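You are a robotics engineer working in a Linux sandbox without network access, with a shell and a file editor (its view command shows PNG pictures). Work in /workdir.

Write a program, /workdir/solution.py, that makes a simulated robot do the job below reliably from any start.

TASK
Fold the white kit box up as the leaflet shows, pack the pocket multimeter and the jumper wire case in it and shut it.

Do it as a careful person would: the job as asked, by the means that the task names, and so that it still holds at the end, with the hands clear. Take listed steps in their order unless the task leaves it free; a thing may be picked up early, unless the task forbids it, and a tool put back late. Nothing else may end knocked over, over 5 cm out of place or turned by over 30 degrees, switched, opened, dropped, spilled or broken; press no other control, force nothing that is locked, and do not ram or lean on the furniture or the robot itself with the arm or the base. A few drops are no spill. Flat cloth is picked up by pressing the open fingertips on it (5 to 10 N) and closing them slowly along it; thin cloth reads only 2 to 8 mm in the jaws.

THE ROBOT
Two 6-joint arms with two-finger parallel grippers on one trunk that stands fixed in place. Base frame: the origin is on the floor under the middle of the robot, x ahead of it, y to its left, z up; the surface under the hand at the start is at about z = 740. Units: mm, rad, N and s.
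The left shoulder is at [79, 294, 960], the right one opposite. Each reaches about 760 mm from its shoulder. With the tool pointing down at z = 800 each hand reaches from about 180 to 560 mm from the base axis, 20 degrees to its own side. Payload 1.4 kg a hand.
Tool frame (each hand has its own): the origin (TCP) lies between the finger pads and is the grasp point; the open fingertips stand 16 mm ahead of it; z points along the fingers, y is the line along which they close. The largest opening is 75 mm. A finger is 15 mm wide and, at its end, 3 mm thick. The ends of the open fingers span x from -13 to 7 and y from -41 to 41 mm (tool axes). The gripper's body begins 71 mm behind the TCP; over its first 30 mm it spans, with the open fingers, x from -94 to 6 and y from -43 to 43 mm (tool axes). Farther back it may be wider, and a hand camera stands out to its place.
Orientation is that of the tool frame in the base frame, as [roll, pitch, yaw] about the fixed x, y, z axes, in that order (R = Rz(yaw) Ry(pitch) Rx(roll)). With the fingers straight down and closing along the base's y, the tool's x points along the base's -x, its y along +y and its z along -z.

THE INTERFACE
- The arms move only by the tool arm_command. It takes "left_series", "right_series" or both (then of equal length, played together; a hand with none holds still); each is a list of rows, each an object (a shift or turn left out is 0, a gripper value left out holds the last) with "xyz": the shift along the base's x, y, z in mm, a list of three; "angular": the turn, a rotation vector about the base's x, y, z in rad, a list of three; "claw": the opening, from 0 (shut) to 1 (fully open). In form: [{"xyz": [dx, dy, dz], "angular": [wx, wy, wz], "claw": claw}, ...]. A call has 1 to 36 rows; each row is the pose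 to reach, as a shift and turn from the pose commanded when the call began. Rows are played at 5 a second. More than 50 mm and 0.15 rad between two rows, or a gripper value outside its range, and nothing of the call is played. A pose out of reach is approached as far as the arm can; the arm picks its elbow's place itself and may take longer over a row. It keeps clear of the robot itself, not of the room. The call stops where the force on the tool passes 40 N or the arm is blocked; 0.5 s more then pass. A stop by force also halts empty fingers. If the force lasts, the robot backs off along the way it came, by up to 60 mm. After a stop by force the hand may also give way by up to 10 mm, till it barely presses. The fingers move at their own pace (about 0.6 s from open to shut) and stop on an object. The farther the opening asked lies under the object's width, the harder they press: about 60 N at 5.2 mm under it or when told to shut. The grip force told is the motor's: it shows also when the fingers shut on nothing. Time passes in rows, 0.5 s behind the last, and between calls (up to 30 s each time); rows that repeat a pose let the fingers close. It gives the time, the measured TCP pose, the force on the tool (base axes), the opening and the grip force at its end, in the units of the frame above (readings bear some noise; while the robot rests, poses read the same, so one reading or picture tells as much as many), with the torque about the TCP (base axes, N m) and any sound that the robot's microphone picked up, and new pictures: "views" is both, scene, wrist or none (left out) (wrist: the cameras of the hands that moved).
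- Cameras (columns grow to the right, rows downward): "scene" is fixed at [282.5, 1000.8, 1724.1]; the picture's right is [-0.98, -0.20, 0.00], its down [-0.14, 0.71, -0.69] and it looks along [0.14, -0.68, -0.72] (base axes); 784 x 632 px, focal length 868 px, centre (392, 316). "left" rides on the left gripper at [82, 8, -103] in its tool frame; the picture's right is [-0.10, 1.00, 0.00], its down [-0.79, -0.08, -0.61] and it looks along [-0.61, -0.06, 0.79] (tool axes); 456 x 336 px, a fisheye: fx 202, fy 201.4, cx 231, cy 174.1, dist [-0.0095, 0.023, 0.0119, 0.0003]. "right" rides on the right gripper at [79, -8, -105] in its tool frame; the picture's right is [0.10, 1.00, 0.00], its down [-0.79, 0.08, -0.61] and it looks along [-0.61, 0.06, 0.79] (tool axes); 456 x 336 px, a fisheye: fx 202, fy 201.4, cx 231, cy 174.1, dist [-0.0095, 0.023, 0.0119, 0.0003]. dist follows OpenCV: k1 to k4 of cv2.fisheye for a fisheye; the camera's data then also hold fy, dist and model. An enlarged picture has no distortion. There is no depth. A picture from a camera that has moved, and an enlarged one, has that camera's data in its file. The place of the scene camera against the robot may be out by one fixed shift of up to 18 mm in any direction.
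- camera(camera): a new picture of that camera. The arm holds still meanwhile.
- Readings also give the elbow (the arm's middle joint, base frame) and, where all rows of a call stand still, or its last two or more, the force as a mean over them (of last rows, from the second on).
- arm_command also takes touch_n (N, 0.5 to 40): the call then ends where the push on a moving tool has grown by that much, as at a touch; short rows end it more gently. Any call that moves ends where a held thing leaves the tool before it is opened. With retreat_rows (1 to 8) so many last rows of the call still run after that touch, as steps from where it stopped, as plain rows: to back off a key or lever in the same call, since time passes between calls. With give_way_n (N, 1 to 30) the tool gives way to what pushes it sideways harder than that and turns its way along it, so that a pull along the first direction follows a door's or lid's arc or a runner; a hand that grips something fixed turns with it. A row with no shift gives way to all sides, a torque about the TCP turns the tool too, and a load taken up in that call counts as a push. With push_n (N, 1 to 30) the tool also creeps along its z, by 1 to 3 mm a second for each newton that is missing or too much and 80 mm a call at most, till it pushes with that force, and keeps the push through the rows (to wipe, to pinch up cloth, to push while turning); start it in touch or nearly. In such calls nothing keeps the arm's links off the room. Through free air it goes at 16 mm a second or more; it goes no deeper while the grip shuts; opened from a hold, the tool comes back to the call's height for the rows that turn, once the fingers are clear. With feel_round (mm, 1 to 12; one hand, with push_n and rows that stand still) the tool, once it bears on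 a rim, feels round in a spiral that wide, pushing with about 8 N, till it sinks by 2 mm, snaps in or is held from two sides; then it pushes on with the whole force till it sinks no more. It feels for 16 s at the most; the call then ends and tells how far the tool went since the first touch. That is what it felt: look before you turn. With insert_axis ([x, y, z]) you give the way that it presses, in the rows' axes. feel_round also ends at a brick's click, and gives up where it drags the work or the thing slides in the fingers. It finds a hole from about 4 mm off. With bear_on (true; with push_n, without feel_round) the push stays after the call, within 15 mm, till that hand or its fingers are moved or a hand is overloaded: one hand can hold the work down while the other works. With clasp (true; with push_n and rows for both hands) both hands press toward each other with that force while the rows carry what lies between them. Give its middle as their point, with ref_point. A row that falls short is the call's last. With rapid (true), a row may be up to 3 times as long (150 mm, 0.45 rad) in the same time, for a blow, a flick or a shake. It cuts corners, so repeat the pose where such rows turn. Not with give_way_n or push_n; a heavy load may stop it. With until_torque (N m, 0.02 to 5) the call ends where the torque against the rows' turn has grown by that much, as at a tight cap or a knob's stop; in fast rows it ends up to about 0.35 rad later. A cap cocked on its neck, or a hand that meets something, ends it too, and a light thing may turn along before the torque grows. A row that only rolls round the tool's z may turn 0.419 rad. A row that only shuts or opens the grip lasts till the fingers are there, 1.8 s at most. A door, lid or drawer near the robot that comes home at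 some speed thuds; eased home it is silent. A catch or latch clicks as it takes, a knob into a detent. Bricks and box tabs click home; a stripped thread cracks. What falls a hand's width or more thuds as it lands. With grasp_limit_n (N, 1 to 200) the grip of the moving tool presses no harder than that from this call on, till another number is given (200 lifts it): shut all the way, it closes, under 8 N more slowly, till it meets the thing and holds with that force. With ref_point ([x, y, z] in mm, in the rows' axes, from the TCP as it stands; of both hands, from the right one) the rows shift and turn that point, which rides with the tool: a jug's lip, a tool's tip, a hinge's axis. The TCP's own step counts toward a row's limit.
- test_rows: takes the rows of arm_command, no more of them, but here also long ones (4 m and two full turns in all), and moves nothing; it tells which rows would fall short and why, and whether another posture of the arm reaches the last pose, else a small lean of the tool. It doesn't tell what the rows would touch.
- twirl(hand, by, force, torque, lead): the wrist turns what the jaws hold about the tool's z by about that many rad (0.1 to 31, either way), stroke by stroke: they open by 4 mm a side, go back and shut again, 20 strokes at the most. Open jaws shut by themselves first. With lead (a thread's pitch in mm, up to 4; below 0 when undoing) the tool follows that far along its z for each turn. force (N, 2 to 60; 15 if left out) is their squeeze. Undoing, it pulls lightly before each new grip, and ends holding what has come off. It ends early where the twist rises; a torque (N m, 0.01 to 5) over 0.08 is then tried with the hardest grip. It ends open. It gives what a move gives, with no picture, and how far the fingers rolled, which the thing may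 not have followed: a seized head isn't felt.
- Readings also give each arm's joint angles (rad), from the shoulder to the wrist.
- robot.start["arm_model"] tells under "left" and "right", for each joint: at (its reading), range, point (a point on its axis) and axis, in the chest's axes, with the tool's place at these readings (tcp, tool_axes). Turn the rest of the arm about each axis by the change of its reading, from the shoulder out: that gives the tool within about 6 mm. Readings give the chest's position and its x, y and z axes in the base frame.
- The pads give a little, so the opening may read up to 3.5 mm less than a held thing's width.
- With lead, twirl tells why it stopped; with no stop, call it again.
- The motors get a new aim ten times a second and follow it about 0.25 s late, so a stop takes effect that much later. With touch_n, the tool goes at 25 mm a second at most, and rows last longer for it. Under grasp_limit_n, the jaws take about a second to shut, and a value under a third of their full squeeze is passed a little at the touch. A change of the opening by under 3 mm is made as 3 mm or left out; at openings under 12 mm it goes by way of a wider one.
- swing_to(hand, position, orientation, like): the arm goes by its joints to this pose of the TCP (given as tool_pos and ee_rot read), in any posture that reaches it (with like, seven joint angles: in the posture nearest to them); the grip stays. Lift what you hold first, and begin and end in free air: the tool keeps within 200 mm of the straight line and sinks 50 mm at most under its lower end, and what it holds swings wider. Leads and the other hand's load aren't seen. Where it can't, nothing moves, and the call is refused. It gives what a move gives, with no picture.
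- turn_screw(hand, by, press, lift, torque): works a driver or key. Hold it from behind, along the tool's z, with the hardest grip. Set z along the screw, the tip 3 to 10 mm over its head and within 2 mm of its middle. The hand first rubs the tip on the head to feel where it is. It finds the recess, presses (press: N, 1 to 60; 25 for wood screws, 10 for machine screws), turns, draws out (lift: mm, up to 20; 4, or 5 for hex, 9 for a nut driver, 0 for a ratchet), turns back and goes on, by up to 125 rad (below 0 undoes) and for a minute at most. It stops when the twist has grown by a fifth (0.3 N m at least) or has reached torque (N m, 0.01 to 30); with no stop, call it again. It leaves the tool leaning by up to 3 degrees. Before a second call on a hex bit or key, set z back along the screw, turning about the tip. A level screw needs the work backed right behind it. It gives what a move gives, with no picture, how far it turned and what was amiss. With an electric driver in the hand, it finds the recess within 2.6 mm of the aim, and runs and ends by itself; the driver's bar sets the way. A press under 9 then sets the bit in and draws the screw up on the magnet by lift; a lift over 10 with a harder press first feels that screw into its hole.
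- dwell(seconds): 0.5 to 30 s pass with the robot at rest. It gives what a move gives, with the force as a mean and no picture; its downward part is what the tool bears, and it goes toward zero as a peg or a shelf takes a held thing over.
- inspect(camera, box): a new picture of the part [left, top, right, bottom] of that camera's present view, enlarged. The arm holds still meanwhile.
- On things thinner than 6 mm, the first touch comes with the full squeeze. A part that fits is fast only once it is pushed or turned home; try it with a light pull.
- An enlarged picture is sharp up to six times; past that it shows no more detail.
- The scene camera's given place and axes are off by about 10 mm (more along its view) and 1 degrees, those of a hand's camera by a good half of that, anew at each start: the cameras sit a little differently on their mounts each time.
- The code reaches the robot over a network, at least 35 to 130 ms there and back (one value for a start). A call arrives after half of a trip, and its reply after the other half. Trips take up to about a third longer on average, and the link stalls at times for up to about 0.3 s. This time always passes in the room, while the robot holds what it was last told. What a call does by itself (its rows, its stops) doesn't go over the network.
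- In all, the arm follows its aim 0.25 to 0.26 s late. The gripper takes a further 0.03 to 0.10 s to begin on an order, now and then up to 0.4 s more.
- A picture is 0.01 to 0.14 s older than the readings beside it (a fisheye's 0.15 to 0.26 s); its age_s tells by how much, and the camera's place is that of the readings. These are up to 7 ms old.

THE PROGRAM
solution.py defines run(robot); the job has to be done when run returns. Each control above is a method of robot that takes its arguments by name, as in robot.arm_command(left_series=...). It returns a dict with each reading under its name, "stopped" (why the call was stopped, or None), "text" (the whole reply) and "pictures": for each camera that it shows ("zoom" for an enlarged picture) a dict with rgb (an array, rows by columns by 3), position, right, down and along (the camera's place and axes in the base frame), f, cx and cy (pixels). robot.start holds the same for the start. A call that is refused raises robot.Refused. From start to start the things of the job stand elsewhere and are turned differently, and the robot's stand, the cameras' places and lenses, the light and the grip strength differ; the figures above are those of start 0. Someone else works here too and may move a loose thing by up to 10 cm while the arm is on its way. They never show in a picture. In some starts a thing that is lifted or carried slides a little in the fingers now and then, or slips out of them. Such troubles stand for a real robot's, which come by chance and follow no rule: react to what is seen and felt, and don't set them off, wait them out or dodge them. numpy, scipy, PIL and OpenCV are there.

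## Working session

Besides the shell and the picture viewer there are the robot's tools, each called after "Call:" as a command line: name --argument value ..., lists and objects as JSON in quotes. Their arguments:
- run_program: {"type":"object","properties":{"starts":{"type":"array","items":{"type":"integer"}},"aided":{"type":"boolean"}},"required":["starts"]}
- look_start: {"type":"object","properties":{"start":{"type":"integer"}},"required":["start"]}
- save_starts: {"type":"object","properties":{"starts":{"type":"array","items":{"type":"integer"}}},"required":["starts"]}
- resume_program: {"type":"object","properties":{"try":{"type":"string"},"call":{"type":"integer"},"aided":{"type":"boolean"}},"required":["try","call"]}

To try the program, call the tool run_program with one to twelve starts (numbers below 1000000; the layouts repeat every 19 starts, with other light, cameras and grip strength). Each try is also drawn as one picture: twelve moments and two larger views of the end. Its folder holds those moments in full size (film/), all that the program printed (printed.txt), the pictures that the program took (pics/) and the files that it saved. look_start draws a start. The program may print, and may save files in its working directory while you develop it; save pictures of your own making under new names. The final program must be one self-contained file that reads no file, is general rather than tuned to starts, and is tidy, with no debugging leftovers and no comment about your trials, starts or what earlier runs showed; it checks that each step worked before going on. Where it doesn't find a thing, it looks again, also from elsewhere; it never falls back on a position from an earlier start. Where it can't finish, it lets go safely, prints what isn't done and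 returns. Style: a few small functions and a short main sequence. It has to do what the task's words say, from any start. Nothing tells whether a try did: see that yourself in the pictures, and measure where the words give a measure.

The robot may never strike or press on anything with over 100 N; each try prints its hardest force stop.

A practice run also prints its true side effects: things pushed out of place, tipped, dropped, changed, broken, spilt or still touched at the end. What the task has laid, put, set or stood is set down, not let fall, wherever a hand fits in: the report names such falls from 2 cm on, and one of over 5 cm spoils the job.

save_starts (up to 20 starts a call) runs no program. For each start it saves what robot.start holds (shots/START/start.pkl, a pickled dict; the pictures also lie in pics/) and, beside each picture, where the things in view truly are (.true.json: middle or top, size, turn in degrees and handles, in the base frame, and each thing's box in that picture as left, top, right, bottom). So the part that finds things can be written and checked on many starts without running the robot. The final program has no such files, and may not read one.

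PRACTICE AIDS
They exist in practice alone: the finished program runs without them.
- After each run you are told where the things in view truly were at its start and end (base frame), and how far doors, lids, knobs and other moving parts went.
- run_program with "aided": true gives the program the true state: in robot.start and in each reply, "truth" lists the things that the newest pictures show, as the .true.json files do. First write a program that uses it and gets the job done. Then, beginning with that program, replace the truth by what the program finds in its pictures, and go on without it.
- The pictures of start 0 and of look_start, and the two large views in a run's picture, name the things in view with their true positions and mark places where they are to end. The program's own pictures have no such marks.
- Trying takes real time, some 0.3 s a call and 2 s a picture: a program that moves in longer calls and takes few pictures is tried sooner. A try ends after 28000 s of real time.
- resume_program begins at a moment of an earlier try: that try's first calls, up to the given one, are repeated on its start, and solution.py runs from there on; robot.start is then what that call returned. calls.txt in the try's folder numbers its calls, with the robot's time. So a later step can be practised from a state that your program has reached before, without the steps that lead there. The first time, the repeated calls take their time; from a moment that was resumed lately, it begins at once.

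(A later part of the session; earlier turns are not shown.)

```bash
cd /workdir && wc -l src/*.py && cat src/b_motion.py
```

```text
  322 src/a_geometry.py
  290 src/b_motion.py
  462 src/c_vision.py
  541 src/d_folding.py
  193 src/e_packing.py
  160 src/f_job.py
 1968 total


# ---------------------------------------------------------------- moving

class Step(NamedTuple):
    """Where a hand is truly to be, how wide open, and with what force it is to push there."""
    pose: np.ndarray
    width: float
    force: np.ndarray = np.zeros(3)
    at: np.ndarray = TIP

    def moved(self, offset):
        return self._replace(pose=shift(*offset) @ self.pose)

    def lifted(self, height):
        return Step(shift(0, 0, height) @ self.pose, self.width, at=self.at)

    def back(self, distance):
        return Step(self.pose @ shift(0, 0, -distance), self.width)

    def toward(self, other, share):
        return Step(blend(self.pose, other.pose, share),
                    *(a + (b - a) * share for a, b in zip(self[1:], other[1:])))


def other(hand):
    return HANDS[hand == 'left']


def parked(hand):
    return Step(chain(hand, np.array([-0.6, 0.0, 1.55, 1.3, np.pi / 2, 0]))[0], WIDEST)


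def stride(A, B, pace):
    """How many rows it takes from one pose to the next at so many mm a row."""
    angle = np.linalg.norm(rotvec(B[:3, :3] @ A[:3, :3].T))
    return max(np.linalg.norm(B[:3, 3] - A[:3, 3]), 310 * angle) / pace


def apart(bulk, other_bulk):
    """The room between two arms, the lesser of that in their true and in their commanded postures."""
    pairs = zip(*(b[:, :, FINGERTIP_BALLS:].reshape(2, -1, 4) for b in (bulk, other_bulk)))
    return min((cdist(a[:, :3], b[:, :3]) - a[:, 3:] - b[:, 3]).min() for a, b in pairs) - 8


class Arm:
    def __init__(self, hand, reply):
        self.hand = hand
        self.errors = ARM_ERRORS
        self.mount = None  # the camera's frame in the tool's
        self.trim = np.zeros(6)  # what is added to the command against the joints' friction
        self.read(reply)
        self.command = self.reading
        self.step = Step(self.pose, WIDEST)

    def read(self, reply):
        turned = Rotation.from_euler('xyz', reply[self.hand + '_ee_rot']).as_matrix()
        self.reading = pose(turned, reply[self.hand + '_tool_pos'])
        self.width, self.joints = reply[self.hand + '_gripper_width'], reply[self.hand + '_joint angles']

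    @property
    def pose(self):
        return true_pose(self.hand, self.reading, self.errors)

    def give(self, step):
        """How far the soft joints give under the step's force, and the tool's lag then as a share of the most allowed."""
        T, axes, points = chain(self.hand, joints_for(self.hand, step.pose))
        give = np.cross(axes, apply(T, step.at) - points) @ step.force / JOINT_STIFFNESS
        lag = np.linalg.norm(give @ np.cross(axes, T[:3, 3] - points))
        return give, max((lag - 3.7 * np.linalg.norm(step.force)) / 42, lag / 145, np.linalg.norm(give @ axes) / 0.42)

    def strain(self, step):
        """The joints' give, cut back to what is allowed, and what share of that the step asks for."""
        if not step.force.any():
            return np.zeros(6), 0
        give, share = self.give(step)
        share = max(share, np.abs(give).max() / 0.26)
        return give / max(share, 1), share

    def aim(self, step):
        """The joint angles to command so that the arm truly rests at the step's pose under the step's force."""
        q = joints_for(self.hand, inverse(footing(self.hand, self.errors)) @ step.pose)
        return q - self.errors[:6] + self.strain(step)[0]

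    def command_for(self, step):
        return chain(self.hand, np.clip(self.aim(step) + self.trim, *(JOINT_RANGE + (0.01, -0.01)).T))[0]

    def postures(self, steps):
        """The joint angles at the steps: as they truly will be, and as they are commanded."""
        return np.array([[joints_for(self.hand, step.pose) for step in steps], [self.aim(step) for step in steps]])

    def bulk(self, steps, postures=None, width=None):
        return np.array([[arm_balls(self.hand, q, width or step.width) for q, step in zip(angles, steps)]
                         for angles in (self.postures(steps) if postures is None else postures)])


class Rig:
    """The robot's two arms and what they must keep clear of."""

    def __init__(self, robot):
        self.robot = robot
        self.arms = {hand: Arm(hand, robot.start) for hand in HANDS}
        self.belief = Belief()
        self.things = {}  # blocks, by name
        self.faces = {}  # the patterns on the items' tops
        self.astray = set()  # the items that have to be looked for
        self.table = None  # the corners of its top
        self.worker = 'left'  # the hand that last came to the box
        self.clicks = 0

    @property
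    def box(self):
        return self.belief.box

    def note(self, reply):
        for arm in self.arms.values():
            arm.read(reply)
        self.clicks += ''.join(re.findall('heard.*', reply['text'])).count('click')
        debug_reply(self, reply)
        return reply

    def wait(self, seconds):
        self.note(self.robot.dwell(seconds=seconds))

    def play(self, hand, steps, pace=10, rest=0, squeeze=None):
        """Lead a hand through the steps at so many mm a row. Returns what a stop has left of them."""
        arm, rows = self.arms[hand], []
        last, command = arm.step, arm.command
        for step in steps:
            count = int(max(stride(last.pose, step.pose, pace), stride(command, arm.command_for(step), pace))) + 1
            for i in range(count):
                between = last.toward(step, (i + 1) / count)
                aim = arm.command_for(between)
                parts = int(stride(command, aim, 45)) + 1
                rows += [(blend(command, aim, (k + 1) / parts), between) for k in range(parts)]
                command = aim
            last = step
        rows += rows[-1:] * rest
        options = {'grasp_limit_n': squeeze} if squeeze else {}
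        for first in range(0, len(rows), 36):
            part = rows[first:first + 36]
            series = [{'xyz': (T[:3, 3] - arm.command[:3, 3]).tolist(),
                       'angular': rotvec(T[:3, :3] @ arm.command[:3, :3].T).tolist(),
                       'claw': float(np.clip(step.width / WIDEST, 0, 1))} for T, step in part]
            reply = self.note(self.robot.arm_command(**{hand + '_series': series}, **options))
            arm.command, arm.step = part[-1]
            if reply['stopped'] or 'out of reach' in reply['text']:
                debug_stop(self, hand, reply, part)
                row = re.search(r'row (\d+)', reply['stopped'] or '')
                left = [step for _, step in rows[first + (min(int(row[1]), len(part)) - 1 if row else 0):]]
                arm.trim = np.zeros(6)
                self.anchor(hand, left[0].width)
                if reply['stopped']:
                    self.resume(other(hand))
                return left
        return []

    def anchor(self, hand, width):
        """After a stop the commanded pose is not known. Command the pose that is read."""
        arm = self.arms[hand]
        arm.command, arm.step = arm.reading, Step(arm.pose, width)
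        with contextlib.suppress(self.robot.Refused):
            self.note(self.robot.swing_to(
                hand=hand, position=arm.reading[:3, 3].tolist(), like=list(arm.joints),
                orientation=Rotation.from_matrix(arm.reading[:3, :3]).as_euler('xyz').tolist()))

    def resume(self, hand):
        """A stop slackens both arms. Bring the one that stood still back to its step and its force."""
        step = self.arms[hand].step
        self.anchor(hand, step.width)
        self.move(hand, [step], pace=20)

    def move(self, hand, steps, **options):
        """As play, but it takes the way up again after a stop, with less force."""
        for _ in range(4):
            steps = [step._replace(force=0.85 * step.force) for step in self.play(hand, steps, **options)]
            if not steps:
                return
        raise Failed(f'the {hand} hand is held up')

    def settle(self, hand, within=1.0):
        """Lead the command on till the hand has truly come to its step."""
        arm = self.arms[hand]
        for _ in range(3):
            if stride(arm.pose, arm.step.pose, within) < 1:
                break
            arm.trim = np.clip(arm.trim + joints_for(hand, arm.step.pose) - joints_for(hand, arm.pose), -0.15, 0.15)
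            self.move(hand, [arm.step], pace=20, rest=1)

    def grip(self, hand, width, squeeze=FIRM):
        self.move(hand, [self.arms[hand].step._replace(width=width)], rest=2, squeeze=squeeze)
        return self.arms[hand].width

    def clearance(self, hand, steps, box=None, moving=(), working=True, mate=None, but=(), also=()):
        """The least room, in mm, that the arm has at these steps from its joints' ends and from all around."""
        arm, rest = self.arms[hand], self.arms[other(hand)]
        postures = arm.postures(steps)
        angles = postures.reshape(-1, 6)
        room = {'joints': 150 * np.minimum(angles - JOINT_RANGE[:, 0], JOINT_RANGE[:, 1] - angles).min()}
        room['strain'] = np.interp(max(arm.strain(step)[1] for step in steps), (0.9, 1.1, 1.45, 2), (25, 6, 0, -30))
        if min(room.values()) > -10:
            both = arm.bulk(steps, postures)
            room['arm'] = apart(both, rest.bulk([rest.step]) if mate is None else mate)
            wide = arm.bulk(steps, postures, WIDEST).reshape(-1, 4)
            room['stand'] = min(block.gaps(wide).min() - 20 for block in STAND)
            bulk = both[0, :, FINGERTIP_BALLS if working else 0:].reshape(-1, 4)
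            for block in [TABLE_TOP, *(box or self.box).blocks(moving), *also]:
                room[block.name] = min(2 * block.gaps(bulk).min(), room.get(block.name, np.inf))
            for name, block in self.things.items():
                if name not in but:
                    room[name] = block.gaps(both[0].reshape(-1, 4)).min() - 8
        self.tightest = min(room, key=room.get)
        return room[self.tightest]

    def alone(self, hand, steps, **options):
        """The clearance with the other arm parked."""
        return self.clearance(hand, steps, mate=self.arms[other(hand)].bulk([parked(other(hand))]), **options)

    def let_go(self, hand):
        """If a hand is pressing on something, lift it off."""
        step = self.arms[hand].step
        if step.force.any():
            self.give_way(other(hand), [step.lifted(60)])
            self.move(hand, [step.lifted(0), step.lifted(60)], pace=20)

    def give_way(self, hand, steps):
        """Park a hand if it is idle and in the way of the other one's steps. Returns whether it was."""
        in_way = self.idle(hand) and apart(self.arms[other(hand)].bulk(steps), self.arms[hand].bulk([self.arms[hand].step])) < 12
        if in_way:
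            self.move(hand, self.way_to(hand, parked(hand))[0], pace=42)
        return in_way

    def way_to(self, hand, goal):
        """The lowest way through free air that has room enough, or else the one with the most, and that room."""
        start = self.arms[hand].step
        ends = min(self.clearance(hand, [start, goal], working=False), 16)
        home, best = joints_for(hand, parked(hand).pose), (None, -np.inf)
        for lift, homeward in sorted(itertools.product((0, 50, 100, 150), (0, 0.3, 0.6, 1)), key=lambda w: w[0] + 200 * w[1]):
            a, b = (joints_for(hand, step.moved(lift * Z).pose) for step in (start, goal))
            middle = (a + b) / 2 * (1 - homeward) + home * homeward
            arc = [*np.linspace(a, middle, 6, endpoint=False), *np.linspace(middle, b, 7)]
            way = [Step(chain(hand, q)[0], goal.width) for q in arc]
            way = [start.moved(lift / 2 * Z)] + way + [goal.moved(lift / 2 * Z), goal]
            best = max(best, (way, self.clearance(hand, way, working=False)), key=lambda pair: pair[1])
            if best[1] > ends - 2:
                break
        return thinned([start] + best[0], 40), best[1]

    def travel(self, hand, goal):
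        """Bring a hand to a step through free air."""
        self.let_go(hand)
        arm = self.arms[hand]
        arm.trim, arm.errors = np.zeros(6), self.belief.errors(hand)
        way, room = self.way_to(hand, goal)
        if self.give_way(other(hand), way):
            way, room = self.way_to(hand, goal)
        debug_travel(self, hand, way, room)
        self.move(hand, way, pace=42)

    def idle(self, hand):
        return not self.arms[hand].step.force.any()

    def park(self, hand):
        if stride(self.arms[hand].step.pose, parked(hand).pose, 10) > 1:
            self.travel(hand, parked(hand))


def thinned(steps, pace):
    """The steps after the first, without those that lie less than a row apart."""
    kept = steps[:1]
    for step, following in zip(steps[1:], steps[2:]):
        if stride(kept[-1].pose, following.pose, pace) > 1:
            kept.append(step)
    return kept[1:] + steps[-1:]


def best_of(what, options, room_of):
    """The option that leaves the most room, less what it costs. Options are pairs of cost and choice."""
    best = (-np.inf, -np.inf, None)
    for cost, option in sorted(options, key=lambda pair: pair[0]):
        if 20 - cost <= best[0]:
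            break
        room = room_of(option)
        merit = np.interp(room, (-100, -2, 0, 6, 20), (-2000, -1000, -30, 6, 20)) - cost
        if merit > best[0]:
            best = merit, room, option
    debug_plan(what, best[2], room_of)
    if best[1] < -2:
        raise NoRoom(f'no room to {what}')
    return best[2]
```

```bash
cd /workdir && cat src/d_folding.py
```

```text
# ---------------------------------------------------------------- folding

class Grasp(NamedTuple):
    """A way to come at a panel: with which hand, where along its crease, slanted how far and which way round."""
    hand: str
    along: float
    skew: float
    flip: int

    def step(self, crease, point, lean, width, finger=0, force=np.zeros(3)):
        """The fingers parallel to a panel folded by lean, with a fingertip (1 inner, -1 outer, 0 both) at the point."""
        out, slant = ray(lean), ray(self.skew)
        z = -out * slant[0] + Z * slant[1]
        x = self.flip * (out * slant[1] + Z * slant[0])
        axes = np.array([x, cross(z, x), z]).T
        corner = np.interp(x @ out, (-0.1, 0.1), (5, -8)) if abs(self.skew) < 45 else TIP[0]
        tip = np.array([corner, finger * width / 2 * (axes[:, 1] @ ray(lean + 90)), TIP[2]])
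        return Step(crease @ pose(axes, point + self.along * Z - axes @ tip), width, force, tip)

    def astride(self, crease, angle, radius, width, force=np.zeros(3)):
        return self.step(crease, radius * ray(angle), angle, width, force=force)


def grasps(hands, alongs, skews, cheap_skew=8):
    middle = np.mean(alongs)
    return [(skew / cheap_skew + abs(along - middle) / 30, Grasp(hand, along, sign * skew, -sign))
            for hand in hands for along in alongs for skew in skews for sign in (1, -1)]


def approach(rig, hand, steps, choice):
    """Go to the first of the steps, look at the box from there, and work the steps out anew."""
    rig.worker = hand
    rig.travel(hand, steps(choice)[0][0])
    look(rig, hand)
    return steps(choice)


def touching(axes, point, toward, width=0, force=0):
    """The step in which the shut fingertips, coming along `toward`, touch a face at the point and push on it."""
    corners = np.array([(x, y, 16) for x in (-8, 5) for y in (-3, 3)])
    reach = corners @ axes.T @ toward
    tip = corners[reach > reach.max() - 1].mean(0)
    return Step(pose(axes, point - axes @ tip), width, force * toward, tip)


HOLDING_PLACES = {'left': [('base', 50), ('back wall', 108), ('lid', 165)],
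                  'right': [*(('base', y) for y in (50, 25, 0, -25, -60)), ('front wall', -108), ('inner wall', -158)]}


def holds(rig, hand, force=18):
    """Ways for a hand to press the box down where it lies flat, leaning out of the other hand's way."""
    away = heading(rig.box.frame) + 90 * SIDE[hand]
    places = [(abs(x) / 30 + abs(y - 50) / 30, apply(rig.box.frames[panel], (x, y, CARD)))
              for panel, y in HOLDING_PLACES[hand] for x in (0, -45, 45)]
    return [(cost + (45 - tilt) / 5 + abs(swing) / 15 + abs(abs(roll) - 90) / 15,
             touching(pointing(away + swing, tilt, roll), place, -Z, force=force))
            for cost, place in places if place[2] < TABLE + CARD + 1.5 and on_top(rig.table, place) > 10
            for swing in (0, -30, 30) for tilt in (45, 35, 25) for roll in (90, -90, 55, -55, 125, -125)]


def room_while_held(rig, hands, moving, sweep):
    """A function that tells the room that a hand has for its steps, with the other one holding the box."""
    stands = {other(hand): [rig.arms[hand].bulk([step]) for _, step in holds(rig, hand)
                            if rig.alone(hand, [step], also=sweep) > 6] for hand in map(other, hands)}

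    def room(hand, steps):
        own, bulk, between = rig.alone(hand, steps, moving=[moving]), rig.arms[hand].bulk(steps), -9
        for stand in stands[hand] if own > -2 else ():
            between = max(between, apart(bulk, stand))
            if between > min(own, 20):
                break
        return own if own < -2 else min(own, between)

    return room


def hold(rig, hand, work, sweep=()):
    """A hand presses the box down where it leaves room for the other hand's steps and for what they sweep along."""
    arm, mate = rig.arms[hand], rig.arms[other(hand)].bulk(work)
    if not rig.idle(hand) and rig.clearance(hand, [arm.step], mate=mate, also=sweep) > 4:
        return
    step = best_of('hold the box', holds(rig, hand), lambda s: min(
        rig.clearance(hand, [s], mate=mate, also=sweep), rig.alone(hand, [s, s.lifted(60)])))
    rig.give_way(other(hand), [step.lifted(30), step])
    rig.travel(hand, step.lifted(60))
    rig.move(hand, [step.lifted(10)], pace=20, squeeze=FIRM)
    rig.move(hand, [step.lifted(-4)], pace=4)
    rig.move(hand, [step], pace=16)


class Edge(NamedTuple):
    """A panel's free edge: how far it lies from the crease, where along it and by which hands it may be taken."""
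    depth: float
    alongs: tuple
    hands: tuple
    moment: float = 130  # what it takes to fold the crease, in N mm
    rock: float = 26  # by how many degrees the hand rocks to lift the edge


EDGES = {'right side': Edge(47, (-40, 0, 40), HANDS), 'left side': Edge(47, (-40, 0, 40), HANDS),
         'wall top': Edge(50.5, (-15, 0, 15), ('right',), rock=34), 'lid flap': Edge(38.3, (-30, 0, 30), ('left',)),
         'right lid wing': Edge(38.2, (50, 65, 80), ('left',), 85), 'left lid wing': Edge(38.2, (-50, -65, -80), ('left',), 85)}
LOW_EDGE = 15  # an edge that lies lower over the table is nipped up before it is taken


def free_edge(box, name):
    """How far from a panel's crease its free edge lies, and at what angle. The wall's top ends with the inner wall."""
    if name != 'wall top':
        return EDGES[name].depth, box.angles[name]
    x, y, _ = apply(inverse(box.crease(name)) @ box.frames['inner wall'], (0, -179, CARD / 2))
    return np.hypot(x, y), np.degrees(np.arctan2(y, x))


def edge_height(box, name):
    depth, angle = free_edge(box, name)
    return apply(box.crease(name), depth * ray(angle))[2] - TABLE


def nip(rig, name, gap=6, force=24):
    """Raise a flat panel's edge off the table: one finger pins the card inside the crease, the other lifts the edge.

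    The first lift is short, as only the very fingertip has hold. Each further one gets lower under the edge."""
    depth, alongs, hands, _, rock = EDGES[name]
    width = min(depth + gap + 20, WIDEST - 2)
    pin, level = np.array([depth + gap - width, CARD / 2, 0]), 90 - np.degrees(CARD / width)

    def pressing(grasp, lean, opening, inward=0):
        """While the hand is level, the outer finger bears some of the force."""
        crease = rig.box.crease(name)
        step = grasp.step(crease, pin, level + lean, opening, 1, -force * Z - inward * crease[:3, 0])
        return step._replace(at=step.at * (1, 1 if lean > 0 else 0.4, 1))

    def steps(grasp):
        down = pressing(grasp, -1, width)
        return [down.lifted(50), down.lifted(8), down], [pressing(grasp, rock - 3, depth + 5)]

    def shutting(*leans):
        """The hand also pushes the edge inward, as hard as the arm's softness that way allows."""
        choices = [[pressing(grasp, lean, width - gap, inward) for inward in (7, 5, 3, 1.5, 0)] for lean in leans]
        return [min(steps, key=lambda step: max(arm.give(step)[1], 1))._replace(width=0) for steps in choices]

    def lift(lean):
        """Returns whether the jaws kept hold of the edge."""
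        nonlocal force
        (_, near, down), _ = steps(grasp)
        rig.move(hand, [near], pace=20, rest=1, squeeze=FIRM)
        rig.settle(hand)
        rig.move(hand, [down.lifted(-5)], pace=4)
        stopped = rig.play(hand, [down], pace=14)
        for _ in range(3):
            before = arm.width
            stopped = stopped or rig.play(hand, shutting(-1), pace=14, rest=2, squeeze=16)
            if before - 1.5 < arm.width or arm.width < width - gap - 3:
                break
        peek(rig, ' closed', hand)
        for leans, rest in (((2, 8), 0), ((14,), 0), ((lean,), 8)):
            held = arm.width > depth - 12 and not stopped
            if held:
                stopped = rig.play(hand, shutting(*leans), 4, rest)
        held = held and bool(stopped or arm.width > depth - 12)
        force *= 0.88 if stopped else 1
        peek(rig, 'rocked', hand)
        rig.play(hand, [arm.step._replace(width=min(max(arm.width, depth) + 12, WIDEST))], rest=1)
        rig.move(hand, [arm.step.lifted(4)], pace=20)
        arm.trim *= 0
        return held

    def room(grasp):
        outer_finger = apply(rig.box.crease(name), (depth + gap, 0, grasp.along))
        return min(rig.alone(grasp.hand, sum(steps(grasp), [])), 3 * on_top(rig.table, outer_finger) - 12)

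    grasp = best_of('raise the ' + name, grasps(hands, alongs, (0, 12, 24), 2), room)
    hand, arm, lifts = grasp.hand, rig.arms[grasp.hand], 0
    if len(hands) == 1:
        hold(rig, other(hand), sum(steps(grasp), []))
    else:
        rig.park(other(hand))
    approach(rig, hand, steps, grasp)
    for _ in range(5):
        if lifts < 3:
            lifts += lift(rock if lifts else 0.73 * rock)
    rig.move(hand, [arm.step.lifted(45)], pace=20)
    angle = 24 if lifts > 1 else 10
    rig.belief.expect({name: angle / 4, 'inner wall': angle * 0.75} if name == 'wall top' else {name: angle})


def pinching(grasp, box, name, lean=84):
    """Steps that take a raised edge between the jaws: the outer pad carries it up while they close."""
    crease, (depth, now) = box.crease(name), free_edge(box, name)
    bite = min(depth * ray(now)[1] - 2, 15)
    ready = grasp.step(crease, depth * ray(now) - bite * ray(lean) + 9 * X, lean, 56, -1)
    closing, inward = [], -crease[:3, 0]
    for width in (32, 20, 11, 3):
        angle = max(now, lean - np.degrees(np.arctan2(width - 3, bite)))
        step = grasp.step(crease, depth * ray(angle) - bite * ray(lean) - ray(lean + 90), lean, width, -1)
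        closing.append(step._replace(width=0, force=2 * inward - 2 * Z if width > 11 else 2.5 * inward))
    return [ready.back(55), ready.back(8), ready, ready.moved(11 * inward)._replace(force=2 * inward)], closing, depth - bite


def grip_card(rig, hand, most=9):
    if not 1 < rig.grip(hand, 0) < most:
        raise Failed('the card does not lie flat in the jaws')


def release(rig, hand, leaving):
    rig.move(hand, leaving[:1], rest=2)
    rig.move(hand, leaving[1:], pace=20)


def pinch(rig, hand, name, opened, closing):
    if edge_height(rig.box, name) < 11:
        raise Failed(f'the {name} lies too low to be taken')
    rig.belief.expect(rolled(5, 40) if name == 'wall top' else {name: 40}, 12)
    rig.move(hand, opened[:2], pace=20)
    rig.move(hand, opened[2:3], pace=4)
    rig.settle(hand, 1.5)
    rig.move(hand, opened[3:], pace=6)
    rig.move(hand, closing[:1], pace=50, rest=7, squeeze=14)
    rig.move(hand, closing[1:], pace=4)
    rig.arms[hand].trim *= 0
    grip_card(rig, hand, 6.5)
    peek(rig, ' pinched', hand)


def swinging(grasp, crease, start, end, radius, moment=0):
    return [grasp.astride(crease, angle, radius, 0, moment / radius * crease[:3, :3] @ ray(angle + 90))
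            for angle in np.linspace(start, end, 2 + int(abs(end - start) / 10))]


def bend(rig, name, peak, force):
    """Take a raised panel between the jaws and crease it far enough over that it springs back to about upright."""
    depth, alongs, hands, moment, _ = EDGES[name]
    if edge_height(rig.box, name) < LOW_EDGE:
        nip(rig, name)
    radius, sweep = depth - 12, rig.box.sweep(name, (60, 90, 120, 150))
    room = room_while_held(rig, hands, name, sweep)

    def steps(grasp):
        crease = rig.box.crease(name)

        def pressing(angle, lean, width, push):
            total = moment / radius * ray(angle + 90) * (angle > 120) - push * Y - 2.4 * X * (125 < angle < 160)
            return grasp.step(crease, radius * ray(angle) + CARD / 2 * ray(angle - 90), lean, width, -1, crease[:3, :3] @ total)

        opened, closing, bitten = pinching(grasp, rig.box, name)
        down = [pressing(125, 123, 15, 0), pressing(141, 112, 15, force / 4), pressing((141 + peak) / 2, 101, 22, force * 0.6),
                pressing(peak, 92, 22, force)]
        back = [pressing(140, 92, 26, 0), pressing(115, 92, 30, 0), pressing(0.53 * peak, 92, 34, 0)]
        return opened, closing, swinging(grasp, crease, 85, 124, bitten, moment), down, back + [back[-1].back(50)]

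    grasp = best_of('bend the ' + name, grasps(hands, alongs, (0, 15, 25, 35)),
                    lambda g: room(g.hand, sum(steps(g), [])[::2]))
    hand = grasp.hand
    hold(rig, other(hand), sum(steps(grasp), [])[::2], sweep)
    opened, closing, over, down, back = approach(rig, hand, steps, grasp)
    pinch(rig, hand, name, opened, closing)
    rig.move(hand, over, pace=20)
    rig.move(hand, down[:1], pace=50, rest=1)
    peek(rig, 'in', hand)
    rig.move(hand, down[1:], pace=10)
    rig.wait(7)
    peek(rig, 'peak', hand)
    rig.arms[hand].trim *= 0
    rig.move(hand, back, pace=14)
    rig.belief.expect({name: 0.59 * peak, **{ear: -15 for ear, panel in PANELS.items() if panel.parent == name}})


def bend_flap(rig, name, peak=129):
    """Crease the flap so that it rests short of square, to spring against the front wall and hold the lid shut."""
    _, alongs, (hand,), *_ = EDGES[name]
    if edge_height(rig.box, name) < LOW_EDGE:
        nip(rig, name)

    def steps(grasp):
        crease = rig.box.crease(name)
        opened, closing, radius = pinching(grasp, rig.box, name)
        back = swinging(grasp, crease, peak, 0.62 * peak, radius)
        loose = back[-1]._replace(width=30)
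        return opened, closing, swinging(grasp, crease, 85, peak, radius), back, [loose, loose.back(50)]

    grasp = best_of('bend the flap', grasps([hand], alongs, (0, 15, 25)),
                    lambda g: rig.alone(hand, sum(steps(g), [])[::2], moving=[name]))
    hold(rig, other(hand), sum(steps(grasp)[:3], []), rig.box.sweep(name, (90, peak)))
    opened, closing, over, back, leaving = approach(rig, hand, steps, grasp)
    pinch(rig, hand, name, opened, closing)
    rig.move(hand, over, pace=20)
    rig.settle(hand, 3)
    rig.wait(7)
    peek(rig, 'peak', hand)
    rig.arms[hand].trim *= 0
    rig.move(hand, back, pace=20)
    release(rig, hand, leaving)
    rig.belief.expect({name: 0.59 * peak})


def fold_ear(rig, name, radius=39):
    """Take an ear between the jaws from above, and roll it round its upright crease.

    It is lifted a little meanwhile, so that its tip passes over the slot in the base."""
    hand, side = 'right' if 'front' in name else 'left', PANELS[name].parent
    up, sweep = np.sign(rig.box.crease(name)[2, 2]), rig.box.sweep(name, (90, 120, 150))
    room = room_while_held(rig, [hand], side, sweep)

    def steps(choice):
        grasp, ahead, peak = choice
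        crease, now = rig.box.crease(name), rig.box.angles[name]
        opened = grasp.step(crease, radius * ray(now), now + ahead, 44)
        lean = ray(max(rig.box.angles[side] - 82, 0))[1]
        over, back = ([step.moved(lean * max((step.pose[:3, 3] - crease[:3, 3]) @ crease[:3, 1], 0) * Z)
                       for step in swinging(grasp, crease, *ends, radius)] for ends in ((now + ahead, peak), (peak, 0.58 * peak)))
        loose = back[-1]._replace(width=24)
        return [opened.back(35), opened], over, back, [loose, loose.back(35)]

    options = [(abs(slant) / 5 + ahead / 4 + (peak < 150) * 20 + (150 - peak) / 4,
                (Grasp(hand, 27 * up, -up * (90 + slant), flip), ahead, peak))
               for slant in (0, -8, 8, -15, 15, -22) for flip in (1, -1) for ahead in (0, 20, 40, 55) for peak in (150, 135, 120, 90)
               if peak > min(1.7 * rig.box.angles[name] + 10, 149)]
    choice = best_of('fold the ' + name, options, lambda c: room(hand, sum(steps(c), [])[::2]))
    hold(rig, other(hand), sum(steps(choice), [])[::2], sweep)
    coming, over, back, leaving = approach(rig, hand, steps, choice)
    rig.move(hand, coming, pace=15)
    rig.move(hand, over[:1], pace=5, squeeze=FIRM)
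    grip_card(rig, hand)
    rig.move(hand, over[1:], pace=25)
    rig.wait(6)
    peek(rig, 'peak', hand)
    jammed = rig.arms[hand].width > 7
    rig.move(hand, back, pace=25)
    release(rig, hand, leaving)
    rig.belief.expect({name: 0.585 * (94 if jammed else choice[2])}, 3)


def rolled(wall, top):
    """The front wall at one angle, and another shared by the two creases at that wall's top."""
    return {'front wall': wall, 'wall top': top / 2, 'inner wall': top / 2}


def raise_front(rig, name):
    """Take the inner wall by its edge and draw the front wall up against the ears."""
    if edge_height(rig.box, 'wall top') < LOW_EDGE:
        nip(rig, 'wall top')

    def steps(grasp):
        box = rig.box
        opened, closing, radius = pinching(grasp, box, 'wall top')

        def at(wall, top, force):
            return grasp.astride(box.folded(rolled(wall, top)).crease('inner wall'), top / 2, radius - 3, 0, force)

        up = [at(wall, 82 - wall * 0.8, wall / 25 * box.frame[:3, :3] @ (0, ray(wall)[1], ray(wall)[0]))
              for wall in np.linspace(0, 88, 8)]
        loose = at(54, 14, 0 * Z)._replace(width=30)
        return opened, closing, up, [at(70, 14, 0 * Z), at(54, 14, 0 * Z)], [loose, loose.back(50)]

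    grasp = best_of('raise the ' + name, grasps(['right'], (-15, 0, 15), (0, 15, 25)),
                    lambda g: rig.alone('right', sum(steps(g), [])[::2], moving=[name]))
    hold(rig, 'left', sum(steps(grasp), [])[::2])
    opened, closing, up, back, leaving = approach(rig, 'right', steps, grasp)
    pinch(rig, 'right', 'wall top', opened, closing)
    rig.move('right', up, pace=12)
    rig.wait(6)
    peek(rig, 'peak', 'right')
    rig.move('right', back, pace=12)
    release(rig, 'right', leaving)
    rig.belief.expect(rolled(50, 24))


def roll_over(rig):
    """One finger rolls the inner wall over the ears, the other backs the front wall; then they squeeze both."""
    def steps(grasp):
        box, crease = rig.box, rig.box.crease('front wall')

        def at(inward, height, width, lean=90, push=(0, 0), finger=1):
            return grasp.step(crease, np.array([-inward, height, 0]), lean, width, finger, -crease[:3, :3] @ (*push, 0))

        def behind(wall, off, lean):
            inner = inverse(crease) @ box.folded({'front wall': wall}).frames['inner wall']
            outward, height, _ = apply(inner, (0, -163.3, CARD / 2 - off))
            return at(-outward, height, 56, lean)

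        def under(wall, off, lean, width, push=(0, 0)):
            outward, height, _ = 30 * ray(wall) + (CARD / 2 + off) * ray(wall - 90)
            return at(-outward, height, width, lean, push, -1)

        now = box.angles['front wall']
        if box.angles['wall top'] + box.angles['inner wall'] < 70:
            near = behind(now, 24, 75)
            over = [behind(now, 10, 75), behind(70, 9, 85), behind(90, 6, 90),
                    at(28, 63, 56, push=(1, 4)), at(30, 48, 56, push=(1, 6)), at(29, 36, 48, push=(0, 7))]
        else:  # a wall that is curled already has to be raised by the outer finger
            near = under(min(now, 55), 12, 55, 74)
            over = [under(min(now, 55), 0, 55, 74), under(70, 0, 55, 74, (3, -1)), under(90, 0, 55, 74, (4, 0)),
                    under(90, 0, 55, 44, (4, 0)), under(90, 0, 73, 38, (3, 4)), under(90, 0, 90, 34, (2, 7))]
        down = [at(24, 26, 28, push=(0, 7)), at(16, 12, 19, push=(0, 5)), at(8, 8, 11, push=(0, 2))]
        down = [step._replace(width=0) for step in down]
        return [near.back(60), near], over, down, [down[-1]._replace(force=-15 * Z)]

    def room(grasp):
        way, shut = sum(steps(grasp), []), rig.box.folded(rolled(90, 180))
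        mate = rig.arms['right'].bulk(way[-1:])
        return min(rig.alone('right', way[:-2], moving=['front wall']),
                   max(rig.clearance('left', [step.lifted(4), step], shut, mate=mate) for _, step in props(rig)[::5]))

    grasp = best_of('roll the wall over', grasps(['right'], (-45, 0, 45), (0, 12, 24), 3), room)
    hold(rig, 'left', sum(steps(grasp), []))
    coming, over, squeezing, holding = approach(rig, 'right', steps, grasp)
    rig.belief.expect(rolled(55, 100), 15)
    rig.move('right', coming, pace=20)
    rig.move('right', over, pace=10)
    peek(rig, 'over', 'right')
    rig.move('right', squeezing[:1], pace=10, rest=3, squeeze=10)
    rig.move('right', squeezing[1:], pace=6, rest=6, squeeze=FIRM)
    rig.move('right', holding, pace=14)
    peek(rig, 'squeezed', 'right')
    if not 6 < rig.arms['right'].width < 16:
        raise Failed('the inner wall did not come down')
    rig.belief.expect({'front wall': 90, 'wall top': 60, 'inner wall': 120}, 4)


def props(rig, opening=14):
    """Ways for the left hand to stand one fingertip on the base, with the other against the inner wall."""
    options = []
    for swing, tilt, roll, x in itertools.product((0, -20, 20), (45, 55, 35), (90, -90), (0, -45, 45)):
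        axes = pointing(heading(rig.box.frame) + 90 + swing, tilt, roll)
        corners = np.array([(a, b * (opening / 2 + 3), 16) for a in (-8, 5) for b in (-1, 1)])
        local = corners @ axes.T @ rig.box.frame[:3, :3]
        lowest = corners[np.argsort(local[:, 2])[:2]].mean(0)
        place = apply(rig.box.frame, (x, -73.3 - local[:, 1].min(), CARD - local[:, 2].min()))
        options.append((abs(swing) / 5 + abs(tilt - 45) / 3, Step(pose(axes, place), opening, -20 * Z, lowest)))
    return options


def prop(rig):
    """The left hand takes the inner wall over from the right one, and holds the base down beside it."""
    inward = rig.box.frame[:3, 1]

    def steps(number):
        step = props(rig)[number][1]
        return ([step.lifted(25).moved(50 * inward), step.lifted(6).moved(12 * inward)],
                [step.lifted(4)._replace(force=-3 * inward), step._replace(force=-3 * inward - 3 * Z)],
                [step._replace(force=-3 * inward + step.force)])

    number = best_of('prop the inner wall', [(cost, k) for k, (cost, _) in enumerate(props(rig))],
                     lambda k: rig.clearance('left', sum(steps(k), [])[::2]))
    coming, against, pressing = approach(rig, 'left', steps, number)
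    rig.move('left', coming, pace=15)
    rig.move('left', against, pace=4)
    rig.move('left', pressing, pace=16)
    peek(rig, 'propped', 'left')


def press_home(rig):
    """Press on the front wall's top, and spread the left fingers against the inner wall, till its tabs click."""
    def steps(choice):
        x, azimuth, tilt, roll = choice
        axes = pointing(heading(rig.box.frame) + azimuth, tilt, roll - azimuth)
        step = Step(pose(axes, apply(rig.box.frame, (x, -72.5, 53)) - axes @ TIP), 0, -28 * Z)
        return [step.lifted(30), step.lifted(8)], [step]

    def spread(*widths):
        for width in widths:
            if not rig.clicks:
                rig.move('left', [propping._replace(width=width)], rest=2)
                peek(rig, 'push', 'left')

    def close_up():
        """Each push drives the left fingertip back a little. Slide it up to the inner wall again."""
        if not rig.clicks:
            rig.move('left', [propping.lifted(1)._replace(force=-6 * inward)], pace=16, rest=2)
            rig.move('left', [propping], pace=16)
            peek(rig, 'seated', 'left')

    propping, inward = rig.arms['left'].step, rig.box.frame[:3, 1]
    loose = rig.arms['right'].step.lifted(0)._replace(width=40)
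    rig.move('right', [loose], rest=2, squeeze=FIRM)
    rig.move('right', [loose.lifted(75)], pace=20)
    options = [(tilt / 3 + abs(x) / 30 + abs(abs(roll) - 90) / 10, (x, azimuth, tilt, roll))
               for tilt, azimuth in ((0, 0), (15, -45), (15, -135), (25, 180), (25, 0))
               for roll in (90, -90, 55, -55, 125, -125) for x in (0, -45, 45)]
    choice = best_of('press the wall home', options, lambda c: rig.clearance('right', sum(steps(c), [])[::2]))
    coming, (middle,) = approach(rig, 'right', steps, choice)
    rig.move('right', coming, pace=10)
    for offset, force, width in ((0, 24, 14), (0, 28, 18), (-3, 28, 21), (2, 30, 18), (-5, 30, 14), (4, 28, 21)):
        step = middle.moved(offset * inward)
        spread(width)
        rig.move('right', [step.lifted(8)], pace=10)
        rig.settle('right', 1.5)
        rig.move('right', [step._replace(force=-3 * Z)], pace=4)
        rig.move('right', [step._replace(force=-force * Z)], pace=12)
        peek(rig, 'press', 'right')
        spread(18, 22, 16, 26, 14)
        close_up()
        spread(21, 14)
        rig.move('right', [step.lifted(0), step.lifted(8)], pace=20)
        if rig.clicks:
            break
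    rig.move('right', [step.lifted(60)], pace=20)
    rig.move('left', [propping], rest=2)
    rig.move('left', [propping.lifted(0), propping.back(60)], pace=20)


LOCKED = {'front wall': 89, 'wall top': 80, 'inner wall': 99}


def lock_front(rig, name):
    rig.clicks = 0
    roll_over(rig)
    prop(rig)
    press_home(rig)
    rig.belief.expect(LOCKED if rig.clicks else rolled(60, 105), 5)


def raise_lid(rig, name):
    """Take the lid by a wing and draw the back wall up against the ears."""
    def steps(choice):
        box, (wing, grasp) = rig.box, choice

        def at(wall, lid, force=0):
            raised = box.folded({name: wall, 'lid': lid})
            return grasp.astride(raised.crease(wing), box.angles[wing], 25, 0, force * raised.frames['lid'][:3, 2])

        up = [at(wall, wall / 12, wall / 90) for wall in np.linspace(box.angles[name], 64, 9)]
        opened, loose = up[0]._replace(width=40), at(38, 0)._replace(width=30)
        return [opened.back(50), opened], up, [at(50, 0), at(38, 0)], [loose, loose.back(45)]

    options = [(abs(skew - 35) / 8, (wing, Grasp('left', side * along, side * skew, flip)))
               for wing, side in (('right lid wing', 1), ('left lid wing', -1))
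               for along in (40, 60) for skew in (30, 38, 46) for flip in (1, -1)]
    choice = best_of('raise the lid', options, lambda c: rig.alone('left', sum(steps(c), [])[::2], moving=[name]))
    hold(rig, 'right', steps(choice)[1], rig.box.sweep(name, (45, 75)))
    coming, up, back, leaving = approach(rig, 'left', steps, choice)
    rig.move('left', coming, pace=12)
    grip_card(rig, 'left')
    rig.move('left', up, pace=20)
    rig.wait(6)
    peek(rig, 'peak', 'left')
    rig.move('left', back, pace=20)
    release(rig, 'left', leaving)
    rig.belief.expect({name: 24, 'lid': 0}, 5)
```

```bash
cd /workdir && grep -n "def strain" -A14 dev/src_089/b_motion.py; grep -n "strain" dev/src_089/*.py; cat dev/dry.py; cat src/f_job.py
```

```text
65:    def strain(self, step):
66-        """How far the soft joints give under the step's force, and what share that is of the most they may give."""
67-        if not step.force.any():
68-            return np.zeros(6), 0
69-        T, axes, points = chain(self.hand, joints_for(self.hand, step.pose))
70-        levers = np.cross(axes, apply(T, step.at) - points)
71-        give = levers @ step.force / JOINT_STIFFNESS
72-        share = max(np.linalg.norm(give @ levers) / 142, np.linalg.norm(give @ axes) / 0.41, np.abs(give).max() / 0.26)
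73-        return give / max(share, 1), share
74-
75-    def aim(self, step):
76-        """The joint angles to command so that the arm truly rests at the step's pose under the step's force."""
77-        q = joints_for(self.hand, inverse(footing(self.hand, self.errors)) @ step.pose)
78-        return q - self.errors[:6] + self.strain(step)[0]
79-
dev/src_089/b_motion.py:65:    def strain(self, step):
dev/src_089/b_motion.py:78:        return q - self.errors[:6] + self.strain(step)[0]
dev/src_089/b_motion.py:187:        room['strain'] = np.interp(max(arm.strain(step)[1] for step in steps), (0.9, 1.1, 1.45, 2), (25, 6, 0, -30))
exec(open('/workdir/dev/fake.py').read())
OUT=[]
def debug(*a):
    if str(a[0])[0]!=' ': OUT.append(' '.join(str(fmt(x)) for x in a))
def print_(*a): OUT.append(' '.join(a))
def debug_done(rig,what):
    if what=='carried': OUT.append('carried '+place_of(rig.box))
    if 'aside' in what: OUT.append(what+describe(rig.things[what[6:]].frame))
def one(n):
    global print
    p=print; print=print_; OUT.clear(); t=time.time(); rig=layout(n)
    try: job(rig)
    except Failed as e: OUT.append('FAILED '+str(e))
    print=p
    return f'{n} ({time.time()-t:.0f}s): '+'; '.join(list(dict.fromkeys(OUT)))
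if __name__=='__main__':
    from multiprocessing import Pool
    for r in Pool(2).imap(one,eval(sys.argv[1])): print(r[:600],flush=True)


# ---------------------------------------------------------------- the job

BEST_PLACE = np.array([382, 55, -2])  # where both arms reach all round the box
TRIES = 6


def station(rig):
    """The best place for the box that has the table under it and keeps clear of the leaflet, and how much better it is."""
    box = Box(pose(), rig.box.angles)
    rim = edge_points(box, slice(None, None, 8))
    borne = [(x, y, 0) for x in (-85, 85) for y in (-70, 70)] + [
        apply(box.crease(name), (edge.depth + 18, 0, edge.alongs[1])) for name, edge in EDGES.items() if box.angles[name] < 15]

    def cost(place):
        frame = on_table(*place)
        lacks = -on_top(rig.table, apply(frame, borne)).min(), 22 - gap([rig.things['leaflet']], apply(frame, rim))
        return np.linalg.norm((place - BEST_PLACE) * (1, 0.7, 3)) + 4 * np.maximum(lacks, 0).sum()

    best = min(BEST_PLACE + np.mgrid[-40:61:5, -30:31:15, -14:11:2].reshape(3, -1).T, key=cost)
    return on_table(*best), cost(rig.belief.mean[PLACE_PART]) - cost(best)


def route(rig, goal):
    """The box at places along a way to the goal that keeps clear of the leaflet."""
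    start, shares = rig.box.frame, np.linspace(0, 1, 9)
    routes = [(bow / 5 + abs(power - 1), [
        Box(pose(blend(start, goal, s ** power)[:3, :3], blend(start, goal, s)[:3, 3] - bow * np.sin(np.pi * s) * X),
            rig.box.angles) for s in shares]) for bow in (0, 25, 50) for power in (1, 0.5, 2)]
    return max(routes, key=lambda r: min(gap([rig.things['leaflet']], edge_points(box)) - r[0] for box in r[1][1:]))[1]


def carry(rig, walls, way):
    """Take the box by a standing wall and slide it along the way."""
    def steps(choice):
        wall, grasp = choice
        held = [grasp.astride(box.crease(wall), box.angles[wall], 27, 0) for box in [rig.box] + way[1:]]
        opened, loose = (step._replace(width=30) for step in (held[0], held[-1]))
        return [opened.back(50), opened], held[1:], [loose, loose.back(50)]

    def room(choice):
        coming, _, leaving = steps(choice)
        return min(rig.alone(choice[1].hand, part, box=box, moving=[choice[0]])
                   for part, box in ((coming, way[0]), (leaving, way[-1])))

    options = [(cost, (wall, grasp)) for wall in walls for cost, grasp in grasps(HANDS, (-35, 0, 35), (0, 15, 25, 35))]
    choice = best_of('move the box', options, room)
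    hand = choice[1].hand
    rig.park(other(hand))
    coming, held, leaving = approach(rig, hand, steps, choice)
    rig.move(hand, coming, pace=15)
    grip_card(rig, hand)
    rig.move(hand, held, pace=15, rest=1)
    release(rig, hand, leaving)
    rig.belief.reset(PLACE_PART, (*way[-1].frame[:2, 3], heading(way[-1].frame)), (5, 5, 2))
    overview(rig)


def bring_near(rig):
    """Once a wall stands to take it by, slide the box to where it is best worked on. Items in its way go aside."""
    walls = [name for name in ('right side', 'left side') if rig.box.angles[name] > 70]
    goal, gain = station(rig)
    if walls and gain > 16:
        way = route(rig, goal)
        for name in ITEM_SIZES:
            sole = apply(rig.things[name].frame, ITEM_SOLE) + 2 * Z
            if not packed(rig, name) and min(gap(box.blocks(), sole) - margin for box, margin in zip(way[1:], [8] * 7 + [25])) < 0:
                set_aside(rig, name, way)
                debug_done(rig, 'aside ' + name)
        carry(rig, walls, way)
        debug_done(rig, 'carried')


def packed(rig, name):
    """Whether an item lies in its half of the box, clear of where the lid's flap and wings come down."""
    sole = apply(inverse(rig.box.frame) @ rig.things[name].frame, ITEM_SOLE)
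    return (np.abs(sole - SLOTS[name])[:, :2] < (44, 72)).all()


def withdraw(rig):
    """Lower a held item, open the jaws and take both hands off the work."""
    for hand, arm in rig.arms.items():
        if arm.step.width == 0 and arm.width > 40:
            rig.play(hand, [Step(arm.pose, 0).lifted(TABLE + 22 - arm.pose[2, 3])], pace=8, rest=2)
        if arm.pose[2, 3] < TABLE + 90:
            loose = Step(arm.pose, min(max(arm.width + 14, arm.step.width), WIDEST))
            rig.play(hand, [loose], rest=2)
            rig.play(hand, [loose.back(35), loose.back(35).lifted(40)], pace=15)


def achieve(rig, name, done, action, *arguments):
    """Do a step, and look at what has come of it, until it is done. done is told how often it has been repeated."""
    for attempt in range(TRIES):
        if done(max(attempt - 1, 0)):
            return
        try:
            bring_near(rig)
            action(rig, name, *arguments)
        except (Failed, rig.robot.Refused) as trouble:
            print(f'Trying again, as {trouble}.')
            withdraw(rig)
        picture = overview(rig, ['back wall'] * (name == 'lid') + [name] * (name in PANELS))
        for item in ITEM_SIZES:
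            if item in rig.astray or gone(rig, item, picture):
                seek(rig, item)
        debug_done(rig, action.__name__ + ' ' + name)
    if not done(TRIES - 1):
        raise Failed(f'the {name} is not in its place')


def fold(rig, name, least, action, *arguments):
    """Fold a crease to some angle at least. One that will not go that far may stay a little short of it."""
    achieve(rig, name, lambda repeats: rig.box.angles[name] > least - 2 * repeats, action, *arguments)


def fold_up(rig):
    sides = ['right side', 'left side']
    for name in sides if rig.box.frame[0, 3] < 400 else sides[::-1]:
        fold(rig, name, 83, bend, 153, 17)
    for name in ('right front ear', 'left front ear'):
        fold(rig, name, 83, fold_ear)
    fold(rig, 'front wall', 35, raise_front)
    achieve(rig, 'front wall', lambda _: rig.box.angles['front wall'] > 84, lock_front)  # unlocked, it springs back
    rig.belief.expect(LOCKED, 3)
    for name in ('left back ear', 'right back ear'):
        fold(rig, name, 83, fold_ear)
    for name in ('right lid wing', 'left lid wing'):
        fold(rig, name, 93, bend, 165, 13)
    fold(rig, 'lid flap', 68, bend_flap)
    fold(rig, 'back wall', 15, raise_lid)


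def pack_up(rig):
    for name in SLOTS:
        achieve(rig, name, lambda _: packed(rig, name), pack)


def shut_up(rig):
    achieve(rig, 'lid', lambda _: rig.box.angles['back wall'] + rig.box.angles['lid'] > 176, shut_lid)


STAGES = (('finding the things', survey), ('folding the box up', fold_up), ('packing it', pack_up), ('shutting it', shut_up))


def run(robot):
    rig = Rig(robot)
    for number, (_, stage) in enumerate(STAGES):
        try:
            stage(rig)
        except (Failed, robot.Refused) as trouble:
            print(f'Stopped, as {trouble}. Not done:', ', '.join(name for name, _ in STAGES[number:]))
            with contextlib.suppress(Failed, robot.Refused):
                withdraw(rig)
            break
    else:
        print('The box is folded up, packed and shut.')
    for hand in HANDS:
        with contextlib.suppress(Failed, robot.Refused):
            rig.park(hand)
```

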